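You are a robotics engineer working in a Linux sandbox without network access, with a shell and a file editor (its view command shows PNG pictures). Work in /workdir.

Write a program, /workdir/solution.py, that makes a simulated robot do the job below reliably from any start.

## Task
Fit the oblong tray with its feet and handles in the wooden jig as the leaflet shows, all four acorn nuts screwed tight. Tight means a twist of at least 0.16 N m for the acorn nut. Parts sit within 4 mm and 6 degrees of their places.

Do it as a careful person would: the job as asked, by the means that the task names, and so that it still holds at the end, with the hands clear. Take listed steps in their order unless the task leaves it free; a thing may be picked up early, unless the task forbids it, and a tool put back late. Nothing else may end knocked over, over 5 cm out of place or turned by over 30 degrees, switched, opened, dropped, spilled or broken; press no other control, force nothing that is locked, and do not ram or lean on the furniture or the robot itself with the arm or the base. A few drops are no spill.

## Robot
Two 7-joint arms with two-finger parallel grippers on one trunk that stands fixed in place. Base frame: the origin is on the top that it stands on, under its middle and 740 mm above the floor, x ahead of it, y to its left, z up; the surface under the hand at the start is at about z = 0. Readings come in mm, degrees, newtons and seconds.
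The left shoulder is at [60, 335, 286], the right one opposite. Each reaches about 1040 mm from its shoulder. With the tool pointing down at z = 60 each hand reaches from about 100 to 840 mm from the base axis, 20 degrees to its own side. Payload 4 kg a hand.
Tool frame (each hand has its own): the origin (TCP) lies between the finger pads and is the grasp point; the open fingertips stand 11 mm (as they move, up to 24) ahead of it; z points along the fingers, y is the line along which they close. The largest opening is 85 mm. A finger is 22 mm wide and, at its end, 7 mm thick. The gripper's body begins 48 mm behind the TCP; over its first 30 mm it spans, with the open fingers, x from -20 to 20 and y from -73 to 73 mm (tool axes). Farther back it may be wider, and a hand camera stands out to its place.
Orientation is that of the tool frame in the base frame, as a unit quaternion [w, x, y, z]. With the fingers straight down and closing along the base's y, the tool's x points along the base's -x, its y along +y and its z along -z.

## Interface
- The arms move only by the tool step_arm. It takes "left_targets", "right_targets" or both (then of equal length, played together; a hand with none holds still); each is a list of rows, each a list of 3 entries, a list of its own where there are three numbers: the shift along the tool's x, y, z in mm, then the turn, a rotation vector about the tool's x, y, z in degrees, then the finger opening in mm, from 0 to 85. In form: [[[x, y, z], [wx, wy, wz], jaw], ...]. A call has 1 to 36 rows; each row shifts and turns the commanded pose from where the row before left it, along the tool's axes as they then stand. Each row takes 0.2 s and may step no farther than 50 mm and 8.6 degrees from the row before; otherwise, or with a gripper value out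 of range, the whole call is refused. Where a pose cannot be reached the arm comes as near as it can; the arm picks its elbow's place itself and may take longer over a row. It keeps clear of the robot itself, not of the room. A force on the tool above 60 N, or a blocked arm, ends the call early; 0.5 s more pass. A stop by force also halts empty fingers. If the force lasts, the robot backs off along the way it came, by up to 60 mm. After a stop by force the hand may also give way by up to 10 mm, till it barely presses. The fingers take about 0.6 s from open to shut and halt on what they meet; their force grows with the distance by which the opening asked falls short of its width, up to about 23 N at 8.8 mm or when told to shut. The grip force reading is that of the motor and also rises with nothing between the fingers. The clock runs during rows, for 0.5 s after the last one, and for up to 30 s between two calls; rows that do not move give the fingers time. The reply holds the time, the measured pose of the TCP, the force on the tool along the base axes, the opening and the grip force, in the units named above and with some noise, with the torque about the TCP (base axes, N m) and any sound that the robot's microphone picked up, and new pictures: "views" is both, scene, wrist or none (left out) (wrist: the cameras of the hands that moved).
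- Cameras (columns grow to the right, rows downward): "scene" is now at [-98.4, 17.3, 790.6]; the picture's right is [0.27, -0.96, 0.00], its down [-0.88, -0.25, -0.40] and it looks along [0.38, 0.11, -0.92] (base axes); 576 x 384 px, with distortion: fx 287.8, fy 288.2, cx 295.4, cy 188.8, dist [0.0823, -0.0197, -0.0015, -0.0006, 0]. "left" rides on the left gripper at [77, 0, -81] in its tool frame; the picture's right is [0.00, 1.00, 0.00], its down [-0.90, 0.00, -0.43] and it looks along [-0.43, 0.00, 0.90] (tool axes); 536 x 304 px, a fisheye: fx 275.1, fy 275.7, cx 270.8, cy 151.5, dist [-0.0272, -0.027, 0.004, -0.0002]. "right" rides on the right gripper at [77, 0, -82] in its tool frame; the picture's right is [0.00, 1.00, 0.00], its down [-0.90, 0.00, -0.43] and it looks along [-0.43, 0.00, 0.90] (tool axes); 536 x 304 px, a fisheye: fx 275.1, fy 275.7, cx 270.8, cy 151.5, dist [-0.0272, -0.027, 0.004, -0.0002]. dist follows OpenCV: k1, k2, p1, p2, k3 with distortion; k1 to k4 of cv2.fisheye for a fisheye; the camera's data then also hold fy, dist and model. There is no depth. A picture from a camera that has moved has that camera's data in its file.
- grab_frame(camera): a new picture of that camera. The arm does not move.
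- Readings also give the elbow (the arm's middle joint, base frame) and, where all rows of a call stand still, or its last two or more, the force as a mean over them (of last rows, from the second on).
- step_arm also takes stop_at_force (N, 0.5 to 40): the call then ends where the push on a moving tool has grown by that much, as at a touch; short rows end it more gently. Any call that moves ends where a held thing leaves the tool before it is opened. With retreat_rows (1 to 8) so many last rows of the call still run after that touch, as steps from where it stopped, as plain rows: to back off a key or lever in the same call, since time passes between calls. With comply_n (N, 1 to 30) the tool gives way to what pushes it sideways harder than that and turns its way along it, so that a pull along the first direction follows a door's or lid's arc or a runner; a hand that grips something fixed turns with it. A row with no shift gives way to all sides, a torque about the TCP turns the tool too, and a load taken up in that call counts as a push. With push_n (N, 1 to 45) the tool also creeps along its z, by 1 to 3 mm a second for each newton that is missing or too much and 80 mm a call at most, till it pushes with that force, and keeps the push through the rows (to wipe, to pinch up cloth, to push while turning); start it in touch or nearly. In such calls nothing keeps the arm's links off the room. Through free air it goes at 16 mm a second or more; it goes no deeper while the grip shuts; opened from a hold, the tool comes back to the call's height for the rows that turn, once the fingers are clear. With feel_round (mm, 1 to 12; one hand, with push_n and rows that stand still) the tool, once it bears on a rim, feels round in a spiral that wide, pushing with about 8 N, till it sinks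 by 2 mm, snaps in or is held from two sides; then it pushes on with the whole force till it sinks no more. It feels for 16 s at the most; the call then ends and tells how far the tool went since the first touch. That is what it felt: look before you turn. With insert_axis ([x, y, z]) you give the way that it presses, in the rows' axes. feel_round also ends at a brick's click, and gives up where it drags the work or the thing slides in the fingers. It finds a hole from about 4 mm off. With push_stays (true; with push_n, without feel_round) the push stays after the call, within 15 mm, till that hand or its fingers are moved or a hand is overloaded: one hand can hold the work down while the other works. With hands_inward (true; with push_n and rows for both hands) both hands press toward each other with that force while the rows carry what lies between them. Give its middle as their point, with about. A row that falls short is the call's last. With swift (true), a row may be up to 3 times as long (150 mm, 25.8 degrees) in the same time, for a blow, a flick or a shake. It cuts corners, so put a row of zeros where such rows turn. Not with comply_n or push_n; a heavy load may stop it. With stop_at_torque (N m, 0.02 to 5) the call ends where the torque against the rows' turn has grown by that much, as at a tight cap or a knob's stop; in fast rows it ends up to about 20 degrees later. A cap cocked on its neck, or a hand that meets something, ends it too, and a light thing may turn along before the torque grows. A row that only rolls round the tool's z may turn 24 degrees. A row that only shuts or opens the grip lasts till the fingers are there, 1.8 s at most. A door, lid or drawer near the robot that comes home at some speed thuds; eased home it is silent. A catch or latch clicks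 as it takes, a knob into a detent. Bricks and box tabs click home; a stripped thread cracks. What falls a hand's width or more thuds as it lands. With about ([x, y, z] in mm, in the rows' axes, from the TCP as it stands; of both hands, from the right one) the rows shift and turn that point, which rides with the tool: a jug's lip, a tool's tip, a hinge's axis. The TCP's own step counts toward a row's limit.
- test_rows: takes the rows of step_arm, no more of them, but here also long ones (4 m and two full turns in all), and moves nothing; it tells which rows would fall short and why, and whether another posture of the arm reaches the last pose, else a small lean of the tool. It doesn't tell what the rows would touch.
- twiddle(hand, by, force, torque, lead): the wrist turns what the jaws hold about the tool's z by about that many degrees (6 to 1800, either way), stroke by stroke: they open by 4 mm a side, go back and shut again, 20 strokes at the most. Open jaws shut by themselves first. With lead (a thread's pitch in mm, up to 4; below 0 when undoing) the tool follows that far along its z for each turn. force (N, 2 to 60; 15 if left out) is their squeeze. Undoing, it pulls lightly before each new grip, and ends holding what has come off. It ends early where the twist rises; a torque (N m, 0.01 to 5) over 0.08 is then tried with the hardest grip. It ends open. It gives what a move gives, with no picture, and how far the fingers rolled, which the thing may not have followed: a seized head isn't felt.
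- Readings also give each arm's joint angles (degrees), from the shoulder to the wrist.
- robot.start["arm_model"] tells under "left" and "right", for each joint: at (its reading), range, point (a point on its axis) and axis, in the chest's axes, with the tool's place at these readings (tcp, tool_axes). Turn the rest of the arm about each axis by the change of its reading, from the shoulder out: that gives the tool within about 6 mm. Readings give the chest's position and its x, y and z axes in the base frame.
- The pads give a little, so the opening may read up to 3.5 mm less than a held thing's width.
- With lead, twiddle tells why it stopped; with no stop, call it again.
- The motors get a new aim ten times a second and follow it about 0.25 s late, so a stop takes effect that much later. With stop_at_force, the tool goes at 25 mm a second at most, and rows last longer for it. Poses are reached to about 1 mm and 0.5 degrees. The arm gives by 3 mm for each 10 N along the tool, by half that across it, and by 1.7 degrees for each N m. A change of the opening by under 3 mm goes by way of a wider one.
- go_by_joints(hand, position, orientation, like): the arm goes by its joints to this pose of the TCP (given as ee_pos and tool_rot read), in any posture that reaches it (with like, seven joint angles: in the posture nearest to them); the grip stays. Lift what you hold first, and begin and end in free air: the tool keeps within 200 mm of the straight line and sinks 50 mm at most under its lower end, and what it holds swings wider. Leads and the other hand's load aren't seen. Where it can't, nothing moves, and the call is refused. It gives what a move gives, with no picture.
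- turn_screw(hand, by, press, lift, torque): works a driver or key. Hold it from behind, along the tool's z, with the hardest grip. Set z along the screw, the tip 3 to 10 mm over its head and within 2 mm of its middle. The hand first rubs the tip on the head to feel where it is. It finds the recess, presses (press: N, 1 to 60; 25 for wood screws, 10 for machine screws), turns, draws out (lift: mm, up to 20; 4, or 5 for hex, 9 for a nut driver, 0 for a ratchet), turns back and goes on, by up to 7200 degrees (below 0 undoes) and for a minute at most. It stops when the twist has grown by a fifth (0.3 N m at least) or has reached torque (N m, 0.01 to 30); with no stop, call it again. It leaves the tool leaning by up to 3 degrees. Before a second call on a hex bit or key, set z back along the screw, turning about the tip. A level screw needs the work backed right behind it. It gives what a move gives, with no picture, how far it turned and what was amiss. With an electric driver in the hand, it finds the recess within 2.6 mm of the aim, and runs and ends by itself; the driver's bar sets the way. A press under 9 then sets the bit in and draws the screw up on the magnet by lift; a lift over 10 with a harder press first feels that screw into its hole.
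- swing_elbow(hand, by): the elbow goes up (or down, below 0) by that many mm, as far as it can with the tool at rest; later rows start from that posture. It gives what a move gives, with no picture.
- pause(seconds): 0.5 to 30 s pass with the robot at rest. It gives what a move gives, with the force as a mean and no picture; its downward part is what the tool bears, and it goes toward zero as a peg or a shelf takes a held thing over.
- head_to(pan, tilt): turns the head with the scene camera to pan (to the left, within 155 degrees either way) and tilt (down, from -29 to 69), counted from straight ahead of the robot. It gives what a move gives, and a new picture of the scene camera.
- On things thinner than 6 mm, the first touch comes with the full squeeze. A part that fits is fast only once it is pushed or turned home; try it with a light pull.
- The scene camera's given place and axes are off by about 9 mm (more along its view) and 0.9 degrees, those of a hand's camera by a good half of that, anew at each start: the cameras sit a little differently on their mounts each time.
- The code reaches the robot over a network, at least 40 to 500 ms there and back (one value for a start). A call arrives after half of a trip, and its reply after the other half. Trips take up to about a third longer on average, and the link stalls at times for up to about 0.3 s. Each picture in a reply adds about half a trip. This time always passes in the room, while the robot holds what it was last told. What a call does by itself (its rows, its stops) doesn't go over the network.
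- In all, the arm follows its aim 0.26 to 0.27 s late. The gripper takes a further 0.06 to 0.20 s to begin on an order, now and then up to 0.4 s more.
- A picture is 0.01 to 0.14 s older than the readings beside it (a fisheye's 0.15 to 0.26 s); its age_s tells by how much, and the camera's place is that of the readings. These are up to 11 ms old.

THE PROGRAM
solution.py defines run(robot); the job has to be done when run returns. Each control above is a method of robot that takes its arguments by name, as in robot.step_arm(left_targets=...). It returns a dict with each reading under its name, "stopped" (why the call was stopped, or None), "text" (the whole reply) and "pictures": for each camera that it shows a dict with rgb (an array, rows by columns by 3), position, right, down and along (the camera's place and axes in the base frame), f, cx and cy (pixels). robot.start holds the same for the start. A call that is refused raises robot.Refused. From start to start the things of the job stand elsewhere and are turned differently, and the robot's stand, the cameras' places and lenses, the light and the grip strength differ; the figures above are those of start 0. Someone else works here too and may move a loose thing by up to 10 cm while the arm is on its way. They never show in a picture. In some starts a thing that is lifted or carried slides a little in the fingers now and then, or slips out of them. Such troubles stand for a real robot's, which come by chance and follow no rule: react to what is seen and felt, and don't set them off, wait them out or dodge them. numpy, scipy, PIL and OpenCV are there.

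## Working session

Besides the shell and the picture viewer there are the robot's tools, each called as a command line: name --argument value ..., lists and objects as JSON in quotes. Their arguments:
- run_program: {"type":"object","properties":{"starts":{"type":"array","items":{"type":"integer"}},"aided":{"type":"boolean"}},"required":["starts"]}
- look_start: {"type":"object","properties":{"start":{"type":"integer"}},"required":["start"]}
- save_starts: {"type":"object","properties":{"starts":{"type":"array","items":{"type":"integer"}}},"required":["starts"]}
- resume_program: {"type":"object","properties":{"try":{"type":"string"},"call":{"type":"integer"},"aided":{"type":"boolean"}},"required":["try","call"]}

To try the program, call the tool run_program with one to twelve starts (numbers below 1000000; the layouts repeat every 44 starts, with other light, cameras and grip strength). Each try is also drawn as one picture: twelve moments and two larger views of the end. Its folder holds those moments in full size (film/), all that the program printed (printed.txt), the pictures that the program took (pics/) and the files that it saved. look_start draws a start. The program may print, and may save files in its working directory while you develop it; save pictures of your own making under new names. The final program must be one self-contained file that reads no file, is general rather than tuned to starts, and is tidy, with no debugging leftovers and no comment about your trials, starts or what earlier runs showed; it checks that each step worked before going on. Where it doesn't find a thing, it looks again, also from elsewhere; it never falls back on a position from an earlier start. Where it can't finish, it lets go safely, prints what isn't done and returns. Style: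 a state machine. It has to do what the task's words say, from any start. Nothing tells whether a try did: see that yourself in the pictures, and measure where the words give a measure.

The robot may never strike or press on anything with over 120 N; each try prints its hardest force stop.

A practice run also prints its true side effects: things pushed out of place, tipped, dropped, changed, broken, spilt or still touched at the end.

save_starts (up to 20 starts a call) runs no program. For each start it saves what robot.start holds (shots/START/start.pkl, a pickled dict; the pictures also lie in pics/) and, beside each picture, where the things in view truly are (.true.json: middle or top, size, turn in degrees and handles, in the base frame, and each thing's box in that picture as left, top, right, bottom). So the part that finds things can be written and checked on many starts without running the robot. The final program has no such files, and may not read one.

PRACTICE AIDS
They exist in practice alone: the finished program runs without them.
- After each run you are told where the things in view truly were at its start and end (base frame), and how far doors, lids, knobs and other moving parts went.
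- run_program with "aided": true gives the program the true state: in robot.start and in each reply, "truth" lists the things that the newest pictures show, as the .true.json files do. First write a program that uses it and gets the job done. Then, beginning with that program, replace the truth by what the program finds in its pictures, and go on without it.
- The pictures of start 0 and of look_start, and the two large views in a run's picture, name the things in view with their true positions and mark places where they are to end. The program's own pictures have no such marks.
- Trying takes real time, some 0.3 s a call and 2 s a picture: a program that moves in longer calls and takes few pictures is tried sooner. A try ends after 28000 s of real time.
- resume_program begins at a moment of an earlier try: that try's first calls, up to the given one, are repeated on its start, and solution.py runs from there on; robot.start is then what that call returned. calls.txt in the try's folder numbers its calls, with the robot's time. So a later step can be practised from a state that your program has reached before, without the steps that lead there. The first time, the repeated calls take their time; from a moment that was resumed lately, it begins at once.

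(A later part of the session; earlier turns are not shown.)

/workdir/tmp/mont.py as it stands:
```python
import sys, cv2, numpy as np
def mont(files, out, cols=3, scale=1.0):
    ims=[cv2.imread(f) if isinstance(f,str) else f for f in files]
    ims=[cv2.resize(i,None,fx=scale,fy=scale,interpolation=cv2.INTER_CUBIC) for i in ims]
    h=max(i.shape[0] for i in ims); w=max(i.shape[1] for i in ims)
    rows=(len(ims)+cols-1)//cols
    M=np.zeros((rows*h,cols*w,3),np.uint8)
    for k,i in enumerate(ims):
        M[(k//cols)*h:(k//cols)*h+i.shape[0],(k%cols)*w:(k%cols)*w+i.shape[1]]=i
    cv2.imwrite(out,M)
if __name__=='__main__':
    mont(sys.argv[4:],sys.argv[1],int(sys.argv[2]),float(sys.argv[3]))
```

View /workdir/tmp/m.png

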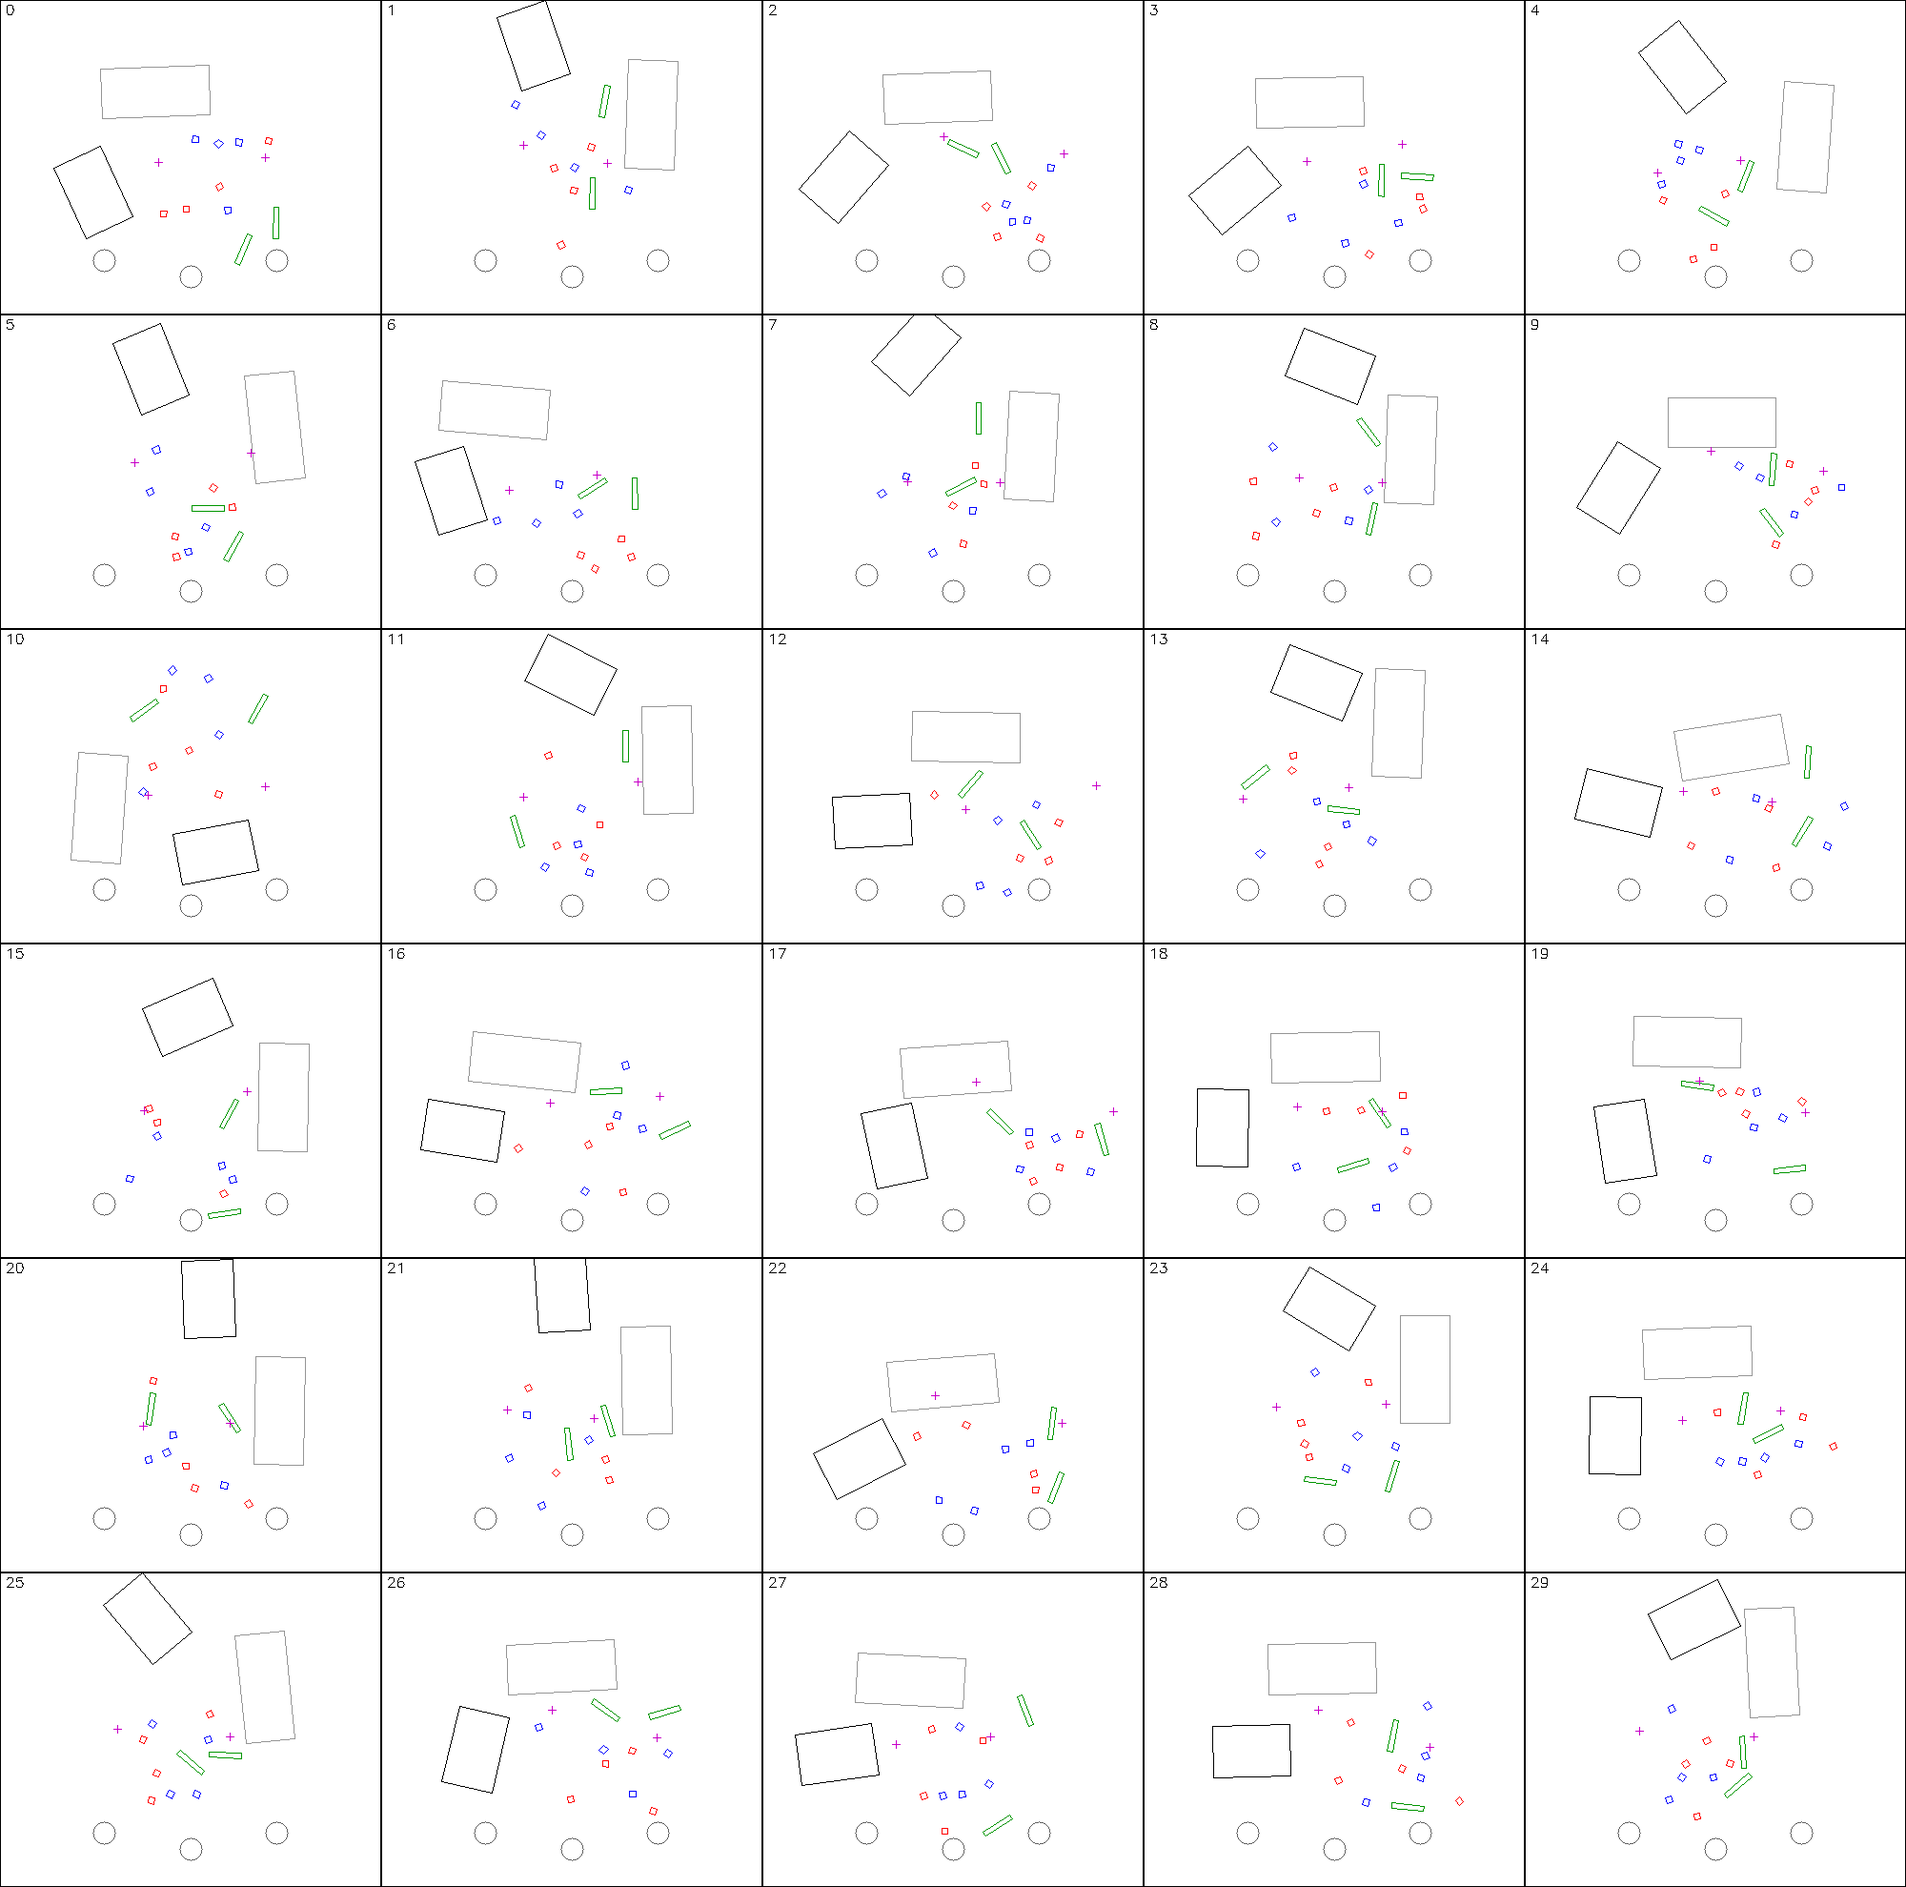

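```bash
cd /workdir; mkdir -p dev; cat > dev/lib0.py <<'E'
import numpy as np, cv2, pickle
from scipy.spatial.transform import Rotation as Rot
def Rq(q): return Rot.from_quat([q[1],q[2],q[3],q[0]]).as_matrix()
def qR(R):
    q=Rot.from_matrix(R).as_quat(); return [float(q[3]),float(q[0]),float(q[1]),float(q[2])]
def Rz(d): return Rot.from_euler('z',d,degrees=True).as_matrix()
def Ry(d): return Rot.from_euler('y',d,degrees=True).as_matrix()
def Rx(d): return Rot.from_euler('x',d,degrees=True).as_matrix()
DOWN=np.diag([-1.,1,-1])
def down(yaw=0,pitch=0): return Rz(yaw)@Ry(-pitch)@DOWN   # pitch>0: fingers point forward
LOG=[]
class Bot:
    def __init__(s,robot):
        s.r=robot; s.last=robot.start; s.jaw={h:min(85,robot.start[h+'_gripper_width']) for h in('left','right')}; s.n=0; s.truth={}
        s.up(robot.start)
    def up(s,o):
        if 'left_ee_pos' in o: s.last=o
        if o.get('truth'): s.truth=o['truth']
        return o
    def pose(s,h): return np.array(s.last[h+'_ee_pos']),Rq(s.last[h+'_tool_rot'])
    def rows(s,h,way,jaw=None,step=40,astep=8,start=None):
        p,R=start or s.pose(h); rows=[]
        if jaw is None: jaw=s.jaw[h]
        for p1,R1 in way:
            p1=np.array(p1,float); R1=R if R1 is None else R1
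            rv=Rot.from_matrix(R.T@R1).as_rotvec()
            n=int(max(1,np.ceil(np.linalg.norm(p1-p)/step),np.ceil(np.degrees(np.linalg.norm(rv))/astep)))
            dR=Rot.from_rotvec(rv/n).as_matrix()
            for i in range(n):
                rows.append([(R.T@((p1-p)/n)).tolist(),np.degrees(rv/n).tolist(),float(jaw)]); R=R@dR
            p=p1
        return rows
    def move(s,h,way,jaw=None,step=40,astep=8,**kw):
        rows=s.rows(h,way,jaw,step,astep)
        if jaw is not None: s.jaw[h]=jaw
        for i in range(0,len(rows),36):
            o=s.up(s.r.step_arm(**{h+'_targets':rows[i:i+36]},**kw))
            if o['stopped']: print('STOP',o['stopped']); break
        return o
    def to(s,h,p,R=None,**kw): return s.move(h,[(p,R)],**kw)
    def grip(s,h,jaw,n=1,**kw):
        s.jaw[h]=jaw
        return s.up(s.r.step_arm(**{h+'_targets':[[[0,0,0],[0,0,0],jaw]]*n},**kw))
    def snap(s,cam,tag=''):
        o=s.r.grab_frame(camera=cam); s.up(o)
        pic=o['pictures'][cam]
        pickle.dump(dict(pic=pic,last={k:v for k,v in s.last.items() if k not in('pictures',)},truth=o.get('truth')),open(f'snap_{s.n:03d}_{tag}.pkl','wb')); s.n+=1
        return pic
    def show(s,h,tag=''):
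        o=s.last
        print(tag,'t',o['time'],h,o[h+'_ee_pos'],np.round(Rot.from_matrix(Rq(o[h+'_tool_rot'])@DOWN.T).as_rotvec(degrees=True),1),'F',o[h+'_force'],'T',o[h+'_wrist_torque'],'w',o[h+'_gripper_width'],o[h+'_gripper_force'],o['stopped'])
CAM=np.array([77,0,-81.5])
def campose(target,dist,yaw,elev):
    "tool pose so that the camera looks at target from dist, looking down by elev deg, heading yaw"
    R=down(yaw,(90-elev)-25.5)
    along=R@np.array([-0.43,0,0.903])
    return np.array(target,float)-along*dist-R@CAM,R
E
cat > dev/e1.py <<'E'
def run(robot):
    b=Bot(robot)
    print(robot.start.get('truth'))
    for y in (136,236,36):
      for z,x in ((70,660),(190,715)):
        p,R=campose([x,y,z],190,0,30)
        o=b.to('left',p,R); b.show('left'); b.snap('left','leaf')
    print(o['text']); print(o.keys())
    p,R=campose([690,136,130],260,0,30)
    o=b.to('left',p,R); b.show('left'); b.snap('left','leaf')
    # tray
    b.to('left',[400,200,250],down(0))
    p,R=campose([326,377,10],250,25,90); b.to('left',p,R); b.show('left'); b.snap('left','tray')
    p,R=campose([326,377,10],220,-65,90); b.to('left',p,R); b.show('left'); b.snap('left','tray')
    p,R=campose([410,415,10],150,25,90); b.to('left',p,R); b.show('left'); b.snap('left','tray')
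    p,R=campose([240,335,10],150,25,90); b.to('left',p,R); b.show('left'); b.snap('left','tray')
    b.to('left',[400,330,300],down(0))
    # foot + nuts
    for t in ([526,-305,24],[520,-188,15]):
        for el,d in((90,160),(55,150),(30,160)):
            p,R=campose(t,d,0,el)
            if p[2]<60: p[2]=60
            b.to('right',p,R); b.show('right'); b.snap('right','part')
        b.to('right',[400,-250,200],down(0))
    for yaw,el,d in((0,90,180),(0,64,170),(90,64,170),(-90,64,170)):
        p,R=campose([208,-333,25],d,yaw,el); p[2]=max(p[2],75); b.to('right',p,R); b.show('right'); b.snap('right','handle')
    b.to('right',[400,-250,200],down(0))
    p,R=campose([380,50,15],220,0,90); b.to('right',p,R); b.show('right'); b.snap('right','jig')
    print(robot.head_to(pan=10,tilt=40)['text'])
E
cat dev/lib0.py dev/e1.py > solution.py
```

```text
(no output)
```

run_program --starts '[0]' --aided true

```text
start 0: the program ran to its end; ended at 59 s after 50 calls; force stops 0; side effects: none; picture: runs/003_start0/film.png
truly, at the start (base frame, mm): tray foot middle [242.0, 104.0, 24.0], turned -92.0 degrees; tray foot middle [261.0, 17.0, 24.0], turned 95.0 degrees; tray foot middle [348.0, -113.0, 24.0], turned -56.0 degrees; tray foot middle [526.0, -305.0, 24.0], turned 172.0 degrees; oblong tray middle [326.0, 377.0, 12.0], turned 25.0 degrees; tray handle middle [105.0, -205.0, 25.0], turned -114.0 degrees; tray handle middle [208.0, -333.0, 25.0], turned 89.0 degrees; acorn nut middle [520.0, -188.0, 15.0], turned -7.0 degrees; acorn nut middle [257.0, -146.0, 15.0], turned 94.0 degrees; acorn nut middle [532.0, -20.0, 15.0], turned -94.0 degrees; acorn nut middle [516.0, -109.0, 15.0], turned -133.0 degrees; leaflet middle [717.0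, 136.0, 133.0], turned -88.0 degrees
truly, at the end (base frame, mm): tray foot middle [242.0, 104.0, 24.0], turned -92.0 degrees; tray foot middle [261.0, 17.0, 24.0], turned 95.0 degrees; tray foot middle [348.0, -113.0, 24.0], turned -56.0 degrees; tray foot middle [526.0, -305.0, 24.0], turned 172.0 degrees; oblong tray middle [326.0, 377.0, 12.0], turned 25.0 degrees; tray handle middle [105.0, -205.0, 25.0], turned -114.0 degrees; tray handle middle [208.0, -333.0, 25.0], turned 89.0 degrees; acorn nut middle [520.0, -188.0, 15.0], turned -7.0 degrees; acorn nut middle [257.0, -146.0, 15.0], turned 94.0 degrees; acorn nut middle [532.0, -20.0, 15.0], turned -94.0 degrees; acorn nut middle [516.0, -109.0, 15.0], turned -133.0 degrees; leaflet middle [717.0, 136.0, 133.0], turned -88.0 degrees
t 14.4 left [577.7, 135.2, 237.0] [ -0.3 -34.8   0. ] F [-0.4, 0.6, -0.2] T [-0.02, -0.01, 0.03] w 85.2 0.0 None
 t 18.4 left [356.4, 390.2, 153.2] [-5.6 25.6 24.7] F [0.7, -0.2, -0.4] T [0.05, -0.01, 0.01] w 85.2 0.0 None
 t 21.8 left [341.1, 346.9, 123.5] [ 14.6  22.8 -64.2] F [0.0, -0.3, 0.3] T [-0.03, -0.09, -0.01] w 85.2 0.0 None
 t 25.1 left [441.4, 430.2, 53.3] [-5.6 25.2 24.3] F [0.0, -0.6, 0.0] T [-0.02, 0.01, 0.03] w 85.2 0.1 None
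 t 27.2 left [271.7, 347.6, 51.4] [-5.5 24.9 24.8] F [-1.6, -1.2, 0.4] T [-0.02, 0.0, -0.02] w 85.2 0.1 None
 t 31.7 right [563.3, -304.9, 77.4] [ 0.2 25.8 -0.1] F [0.4, 0.1, 0.1] T [0.03, 0.02, -0.02] w 85.2 0.0 None
 t 33.6 right [526.4, -304.8, 79.7] [-0.5 -9.9  0. ] F [-0.4, -0.3, 0.1] T [0.03, 0.01, 0.02] w 85.2 0.0 None
 t 35.6 right [497.0, -306.0, 80.3] [  0.5 -34.4  -0.1] F [-0.2, 0.0, 0.5] T [-0.03, -0.02, -0.02] w 85.2 0.1 None
 t 40.2 right [553.5, -187.4, 67.7] [-0.1 25.9  0.1] F [0.1, 0.4, 0.1] T [0.0, 0.0, -0.03] w 85.2 0.0 None
 t 42.1 right [523.2, -188.8, 70.2] [ 0.  -9.5 -0.3] F [0.2, -0.5, 0.2] T [0.0, -0.04, -0.06] w 85.2 0.1 None
 t 44.0 right [491.5, -188.0, 71.2] [  0.5 -34.7  -0.1] F [0.3, -0.2, -0.6] T [0.01, -0.01, 0.03] w 85.2 0.0 None
 t 48.3 right [241.6, -331.9, 98.4] [-0.1 26.  -0.5] F [-0.2, -0.4, 0.4] T [0.01, 0.02, 0.03] w 85.2 0.1 None
 t 50.2 right [221.8, -332.1, 98.8] [0.2 7.7 0.1] F [-0.2, -0.2, -0.1] T [0.03, -0.01, 0.02] w 85.2 0.1 None
 t 51.6 right [221.7, -331.9, 100.2] [0.  7.  7.5] F [-0.2, 0.3, 0.3] T [-0.03, -0.01, -0.01] w 85.2 0.0 None
 t 52.9 right [222.2, -331.8, 101.4] [0.  6.9 0.2] F [0.4, -0.1, -0.2] T [-0.02, 0.02, 0.02] w 85.2 0.1 None
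 t 57.5 right [415.2, 48.5, 128.3] [-0.3 25.1 -0.2] F [0.5, 0.4, 0.1] T [-0.04, -0.01, -0.03] w 85.2 0.0 None
time: 59.2
left_ee_pos: [399.1, 330.5, 301.2]
left_tool_rot: [-0.003, 0.001, 1.0, 0.0]
left_force: [-0.4, -0.3, -0.7]
left_wrist_torque: [0.0, 0.02, 0.0]
left_gripper_width: 85.2
left_gripper_force: 0.0
left_joint angles: [-61.0, 26.9, -87.5, 100.2, 27.2, 80.0, 148.7]
left_elbow: [140.7, 494.8, 662.4]
right_ee_pos: [415.2, 48.5, 128.3]
right_tool_rot: [-0.217, 0.002, 0.976, -0.002]
right_force: [0.0, -0.1, 0.5]
right_wrist_torque: [0.0, 0.03, 0.03]
right_gripper_width: 85.2
right_gripper_force: 0.1
right_joint angles: [14.5, 67.6, -65.7, 61.7, 35.3, 90.8, 112.6]
right_elbow: [440.2, -243.0, 451.2]
chest position: [-0.0, 0.1, 285.7]
chest axes: [[1.0, 0.0, 0.0], [0.0, 1.0, 0.0], [0.0, 0.0, 1.0]]
head pan, tilt: [10.0, 40.1]
```

```bash
cd /workdir; ls runs/003_start0 runs/003_start0/pics; cat runs/003_start0/calls.txt | cut -c1-200 | tail -25; head -c 5000 runs/003_start0/printed.txt
```

```text
runs/003_start0:
calls.txt
film
film.png
pics
printed.txt
snap_000_leaf.pkl
snap_001_leaf.pkl
snap_002_leaf.pkl
snap_003_leaf.pkl
snap_004_leaf.pkl
snap_005_leaf.pkl
snap_006_leaf.pkl
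snap_007_tray.pkl
snap_008_tray.pkl
snap_009_tray.pkl
snap_010_tray.pkl
snap_011_part.pkl
snap_012_part.pkl
snap_013_part.pkl
snap_014_part.pkl
snap_015_part.pkl
snap_016_part.pkl
snap_017_handle.pkl
snap_018_handle.pkl
snap_019_handle.pkl
snap_020_handle.pkl
snap_021_jig.pkl
solution.py

runs/003_start0/pics:
000_left.json
000_left.png
000_right.json
000_right.png
000_scene.json
000_scene.png
002_left.json
002_left.png
004_left.json
004_left.png
007_left.json
007_left.png
009_left.json
009_left.png
011_left.json
011_left.png
014_left.json
014_left.png
016_left.json
016_left.png
020_left.json
020_left.png
022_left.json
022_left.png
025_left.json
025_left.png
027_left.json
027_left.png
031_right.json
031_right.png
033_right.json
033_right.png
035_right.json
035_right.png
039_right.json
039_right.png
041_right.json
041_right.png
044_right.json
044_right.png
047_right.json
047_right.png
050_right.json
050_right.png
052_right.json
052_right.png
054_right.json
054_right.png
058_right.json
058_right.png
059_scene.json
059_scene.png
26 31.8 s grab_frame
27 33.6 s step_arm
28 33.8 s grab_frame
29 35.6 s step_arm
30 35.8 s grab_frame
31 38.1 s step_arm
32 40.2 s step_arm
33 40.4 s grab_frame
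34 42.1 s step_arm
35 42.3 s grab_frame
36 44.0 s step_arm
37 44.2 s grab_frame
38 46.3 s step_arm
39 48.3 s step_arm
40 48.5 s grab_frame
41 50.2 s step_arm
42 50.4 s grab_frame
43 51.6 s step_arm
44 51.7 s grab_frame
45 52.9 s step_arm
46 53.1 s grab_frame
47 55.1 s step_arm
48 57.5 s step_arm
49 57.7 s grab_frame
50 59.2 s head_to
[{'name': 'tray foot', 'centre': [242.0, 104.0, 24.0], 'size': [23.0, 23.0, 47.0], 'yaw': -92.0, 'tilt': 0, 'foot_top_z': [0.0, 47.0]}, {'name': 'tray foot', 'centre': [261.0, 17.0, 24.0], 'size': [23.0, 23.0, 47.0], 'yaw': 95.0, 'tilt': 0, 'foot_top_z': [0.0, 47.0]}, {'name': 'tray foot', 'centre': [348.0, -113.0, 24.0], 'size': [23.0, 23.0, 47.0], 'yaw': -56.0, 'tilt': 0, 'foot_top_z': [0.0, 47.0]}, {'name': 'tray foot', 'centre': [526.0, -305.0, 24.0], 'size': [23.0, 23.0, 47.0], 'yaw': 172.0, 'tilt': 0, 'foot_top_z': [0.0, 47.0]}, {'name': 'oblong tray', 'centre': [326.0, 377.0, 12.0], 'size': [300.0, 200.0, 24.0], 'yaw': 25.0, 'tilt': 0, 'foot_top_z': [0.0, 24.0]}, {'name': 'tray handle', 'centre': [105.0, -205.0, 25.0], 'size': [20.0, 124.0, 50.0], 'yaw': -114.0, 'tilt': 0, 'foot_top_z': [0.0, 51.0]}, {'name': 'tray handle', 'centre': [208.0, -333.0, 25.0], 'size': [20.0, 124.0, 50.0], 'yaw': 89.0, 'tilt': 0, 'foot_top_z': [0.0, 51.0]}, {'name': 'acorn nut', 'centre': [520.0, -188.0, 15.0], 'size': [24.0, 24.0, 29.0], 'yaw': -7.0, 'tilt': 0, 'foot_top_z': [0.0, 29.0]}, {'name': 'acorn nut', 'centre': [257.0, -146.0, 15.0], 'size': [24.0, 24.0, 29.0], 'yaw': 94.0, 'tilt': 0, 'foot_top_z': [0.0, 29.0]}, {'name': 'acorn nut', 'centre': [532.0, -20.0, 15.0], 'size': [24.0, 24.0, 29.0], 'yaw': -94.0, 'tilt': 0, 'foot_top_z': [0.0, 29.0]}, {'name': 'acorn nut', 'centre': [516.0, -109.0, 15.0], 'size': [24.0, 24.0, 29.0], 'yaw': -133.0, 'tilt':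 0, 'foot_top_z': [0.0, 29.0]}, {'name': 'leaflet', 'centre': [717.0, 136.0, 133.0], 'size': [420.0, 193.0, 265.0], 'yaw': -88.0, 'tilt': 0, 'foot_top_z': [0.0, 265.0]}]
 t 2.4 left [604.8, 134.8, 140.9] [  0.2 -34.3   0.3] F [0.6, 0.5, -0.7] T [-0.03, -0.02, -0.01] w 85.2 0.2 None
 t 4.2 left [659.7, 137.3, 263.5] [  0.1 -34.6  -0.2] F [-0.3, 0.0, -0.4] T [-0.02, -0.04, -0.01] w 85.2 0.0 None
 t 6.5 left [605.2, 236.9, 140.5] [ -0.5 -34.7  -0.1] F [0.5, 0.0, -0.4] T [-0.03, 0.0, -0.06] w 85.2 0.0 None
 t 8.5 left [662.5, 235.2, 261.4] [  0.1 -34.2  -0.1] F [1.1, 0.0, -0.4] T [-0.04, 0.04, -0.04] w 85.2 0.0 None
 t 10.7 left [603.0, 35.4, 143.9] [  0.3 -34.7   0. ] F [0.7, 0.0, -0.1] T [0.0, 0.03, -0.01] w 85.2 0.0 None
 t 12.6 left [658.2, 36.7, 259.6] [ -0.2 -34.7   0. ] F [-0.6, -1.0, -0.5] T [0.04, 0.03, 0.0] w 85.2 0.0 None
time: 12.6
left_ee_pos: [658.2, 36.7, 259.6]
left_tool_rot: [0.298, 0.0, 0.954, -0.002]
left_force: [-0.6, -1.0, -0.5]
left_wrist_torque: [0.04, 0.03, 0.0]
left_gripper_width: 85.2
left_gripper_force: 0.0
left_joint angles: [20.0, 34.9, -24.8, 80.7, 49.0, 47.4, 114.6]
left_elbow: [285.7, 256.1, 632.8]
right_ee_pos: [460.2, -289.7, 289.4]
right_tool_rot: [0.001, 0.0, 1.0, 0.0]
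right_force: [-0.3, -0.5, -0.6]
right_wrist_torque: [-0.04, -0.02, 0.02]
right_gripper_width: 85.2
right_gripper_force: 0.0
right_joint angles: [-43.1, 38.6, -85.6, 92.0, 38.7, 85.6, 135.3]
right_elbow: [239.9, -512.6, 618.8]
left joints allow a turn about the tool's z of: [70.0, -360.0]
chest position: [-0.0, 0.1, 285.7]
chest axes: [[1.0, 0.0, 0.0], [0.0, 1.0, 0.0], [0.0, 0.0, 1.0]]
head pan, tilt: [15.7, 66.4]
dict_keys(['stopped', 'text', 'time', 'left_ee_pos', 'left_tool_rot', 'left_force', 'left_wrist_torque', 'left_gripper_width', 'left_gripper_force', 'left_joint angles', 'left_elbow', 'right_ee_pos', 'right_tool_rot', 'right_force', 'right_wrist_torque', 'right_gripper_width', 'right_gripper_force', 'right_joint angles', 'right_elbow', "left joints allow a turn about the tool's z of", 'chest position', 'chest axes', 'head pan, tilt', 'truth', 'pictures'])
 t 14.4 left [577.7, 135.2, 237.0] [ -0.3 -34.8   0. ] F [-0.4, 0.6, -0.2] T [-0.02, -0.01, 0.03] w 85.2 0.0 None
 t 18.4 left [356.4, 390.2, 153.2] [-5.6 25.6 24.7] F [0.7, -0.2, -0.4] T [0.05, -0.01, 0.01] w 85.2 0.0 None
 t 21.8 left [341.1, 346.9, 123.5] [ 14.6  22.8 -64.2] F [0.0, -0.3, 0.3] T [-0.03, -0.09, -0.01] w 85.2 0.0 None
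 t 25.1 left [441.4, 430.2, 53.3] [-5.6 25.2 24.3] F [0.0, -0.6, 0.0] T [-0.02, 0.01, 0.03] w 85.2 0.1 None
 t 27.2 left [271.7, 347.6, 51.4] [-5.5 24.9 24.8] F [-1.6, -1.2, 0.4] T [-0.02, 0.0, -0.02] w 85.2 0.1 None
 t 31.7 right [563.3, -304.9, 77.4] [ 0.2 25.8 -0.1] F [0.4, 0.1, 0.1] T [0.03, 0.02, -0.02] w 85.2 0.0 None
 t 33.6 right [526.4, -304.8, 79.7] [-0.5 -9.9  0. ] F [-0.4, -0.3, 0.1] T [0.03, 0.01, 0.02] w 85.2 0.0 None
 t 35.6 right [497.0, -306.0, 80.3] [  0.5 -34.4  -0.1] F [-0.2, 0.0, 0.5] T [-0.03, -0.02, -0.02] w 85.2 0.1 None
 t 40.2 right [553.5, -187.4, 67.7] [-0.1 25.9  0.1] F [0.1, 0.4, 0.1] T [0.0, 0.0, -0.03] w 85.2 0.0 None
 t 42.1 right [523.2, -188.8, 70.2] [ 0.  -9.5 -0.3] F [0.2, -0.5, 0.2] T [0.0, -0.04, -0.06] w 85.2 0.1 None
 t 44.0 right [491.5, -188.0, 71.2] [  0.5 -34.7  -0.1] F [0.3, -0.2, -0.6] T [0.01, -0.01, 0.03] w 85.2 0.0 None
 t 48.3 right [241.6, -331.9, 98.4] [-0.1 26.  -0.5] F [-0.2, -0.4, 0.4] T [0.01, 0.02, 0.03] w 85.2 0.1 None
 t 50.2 right [221.8, -332.1, 98.8] [0.2 7.7 0.1] F [-0.2, -0.2, -0.1] T [0.03, -0.01, 0.02] w 85.2 0.1 No
```

```bash
cd /workdir; python3 - <<'E'
import cv2,sys,glob
sys.path.insert(0,'tmp')
from mont import mont
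P='runs/003_start0/pics/'
mont([cv2.rotate(cv2.imread(P+f'{i:03d}_left.png'),cv2.ROTATE_180) for i in (9,14,7,11,4,2)],'tmp/m.png',2,1.8)
mont([cv2.imread(P+f'{i:03d}_left.png') for i in (20,22,25,27)],'tmp/m2.png',2,1.8)
mont([cv2.rotate(cv2.imread(P+f'{i:03d}_right.png'),cv2.ROTATE_180) for i in (31,39,33,41,35,44,47,58)],'tmp/m3.png',2,1.6)
E
```

```text
(no output)
```

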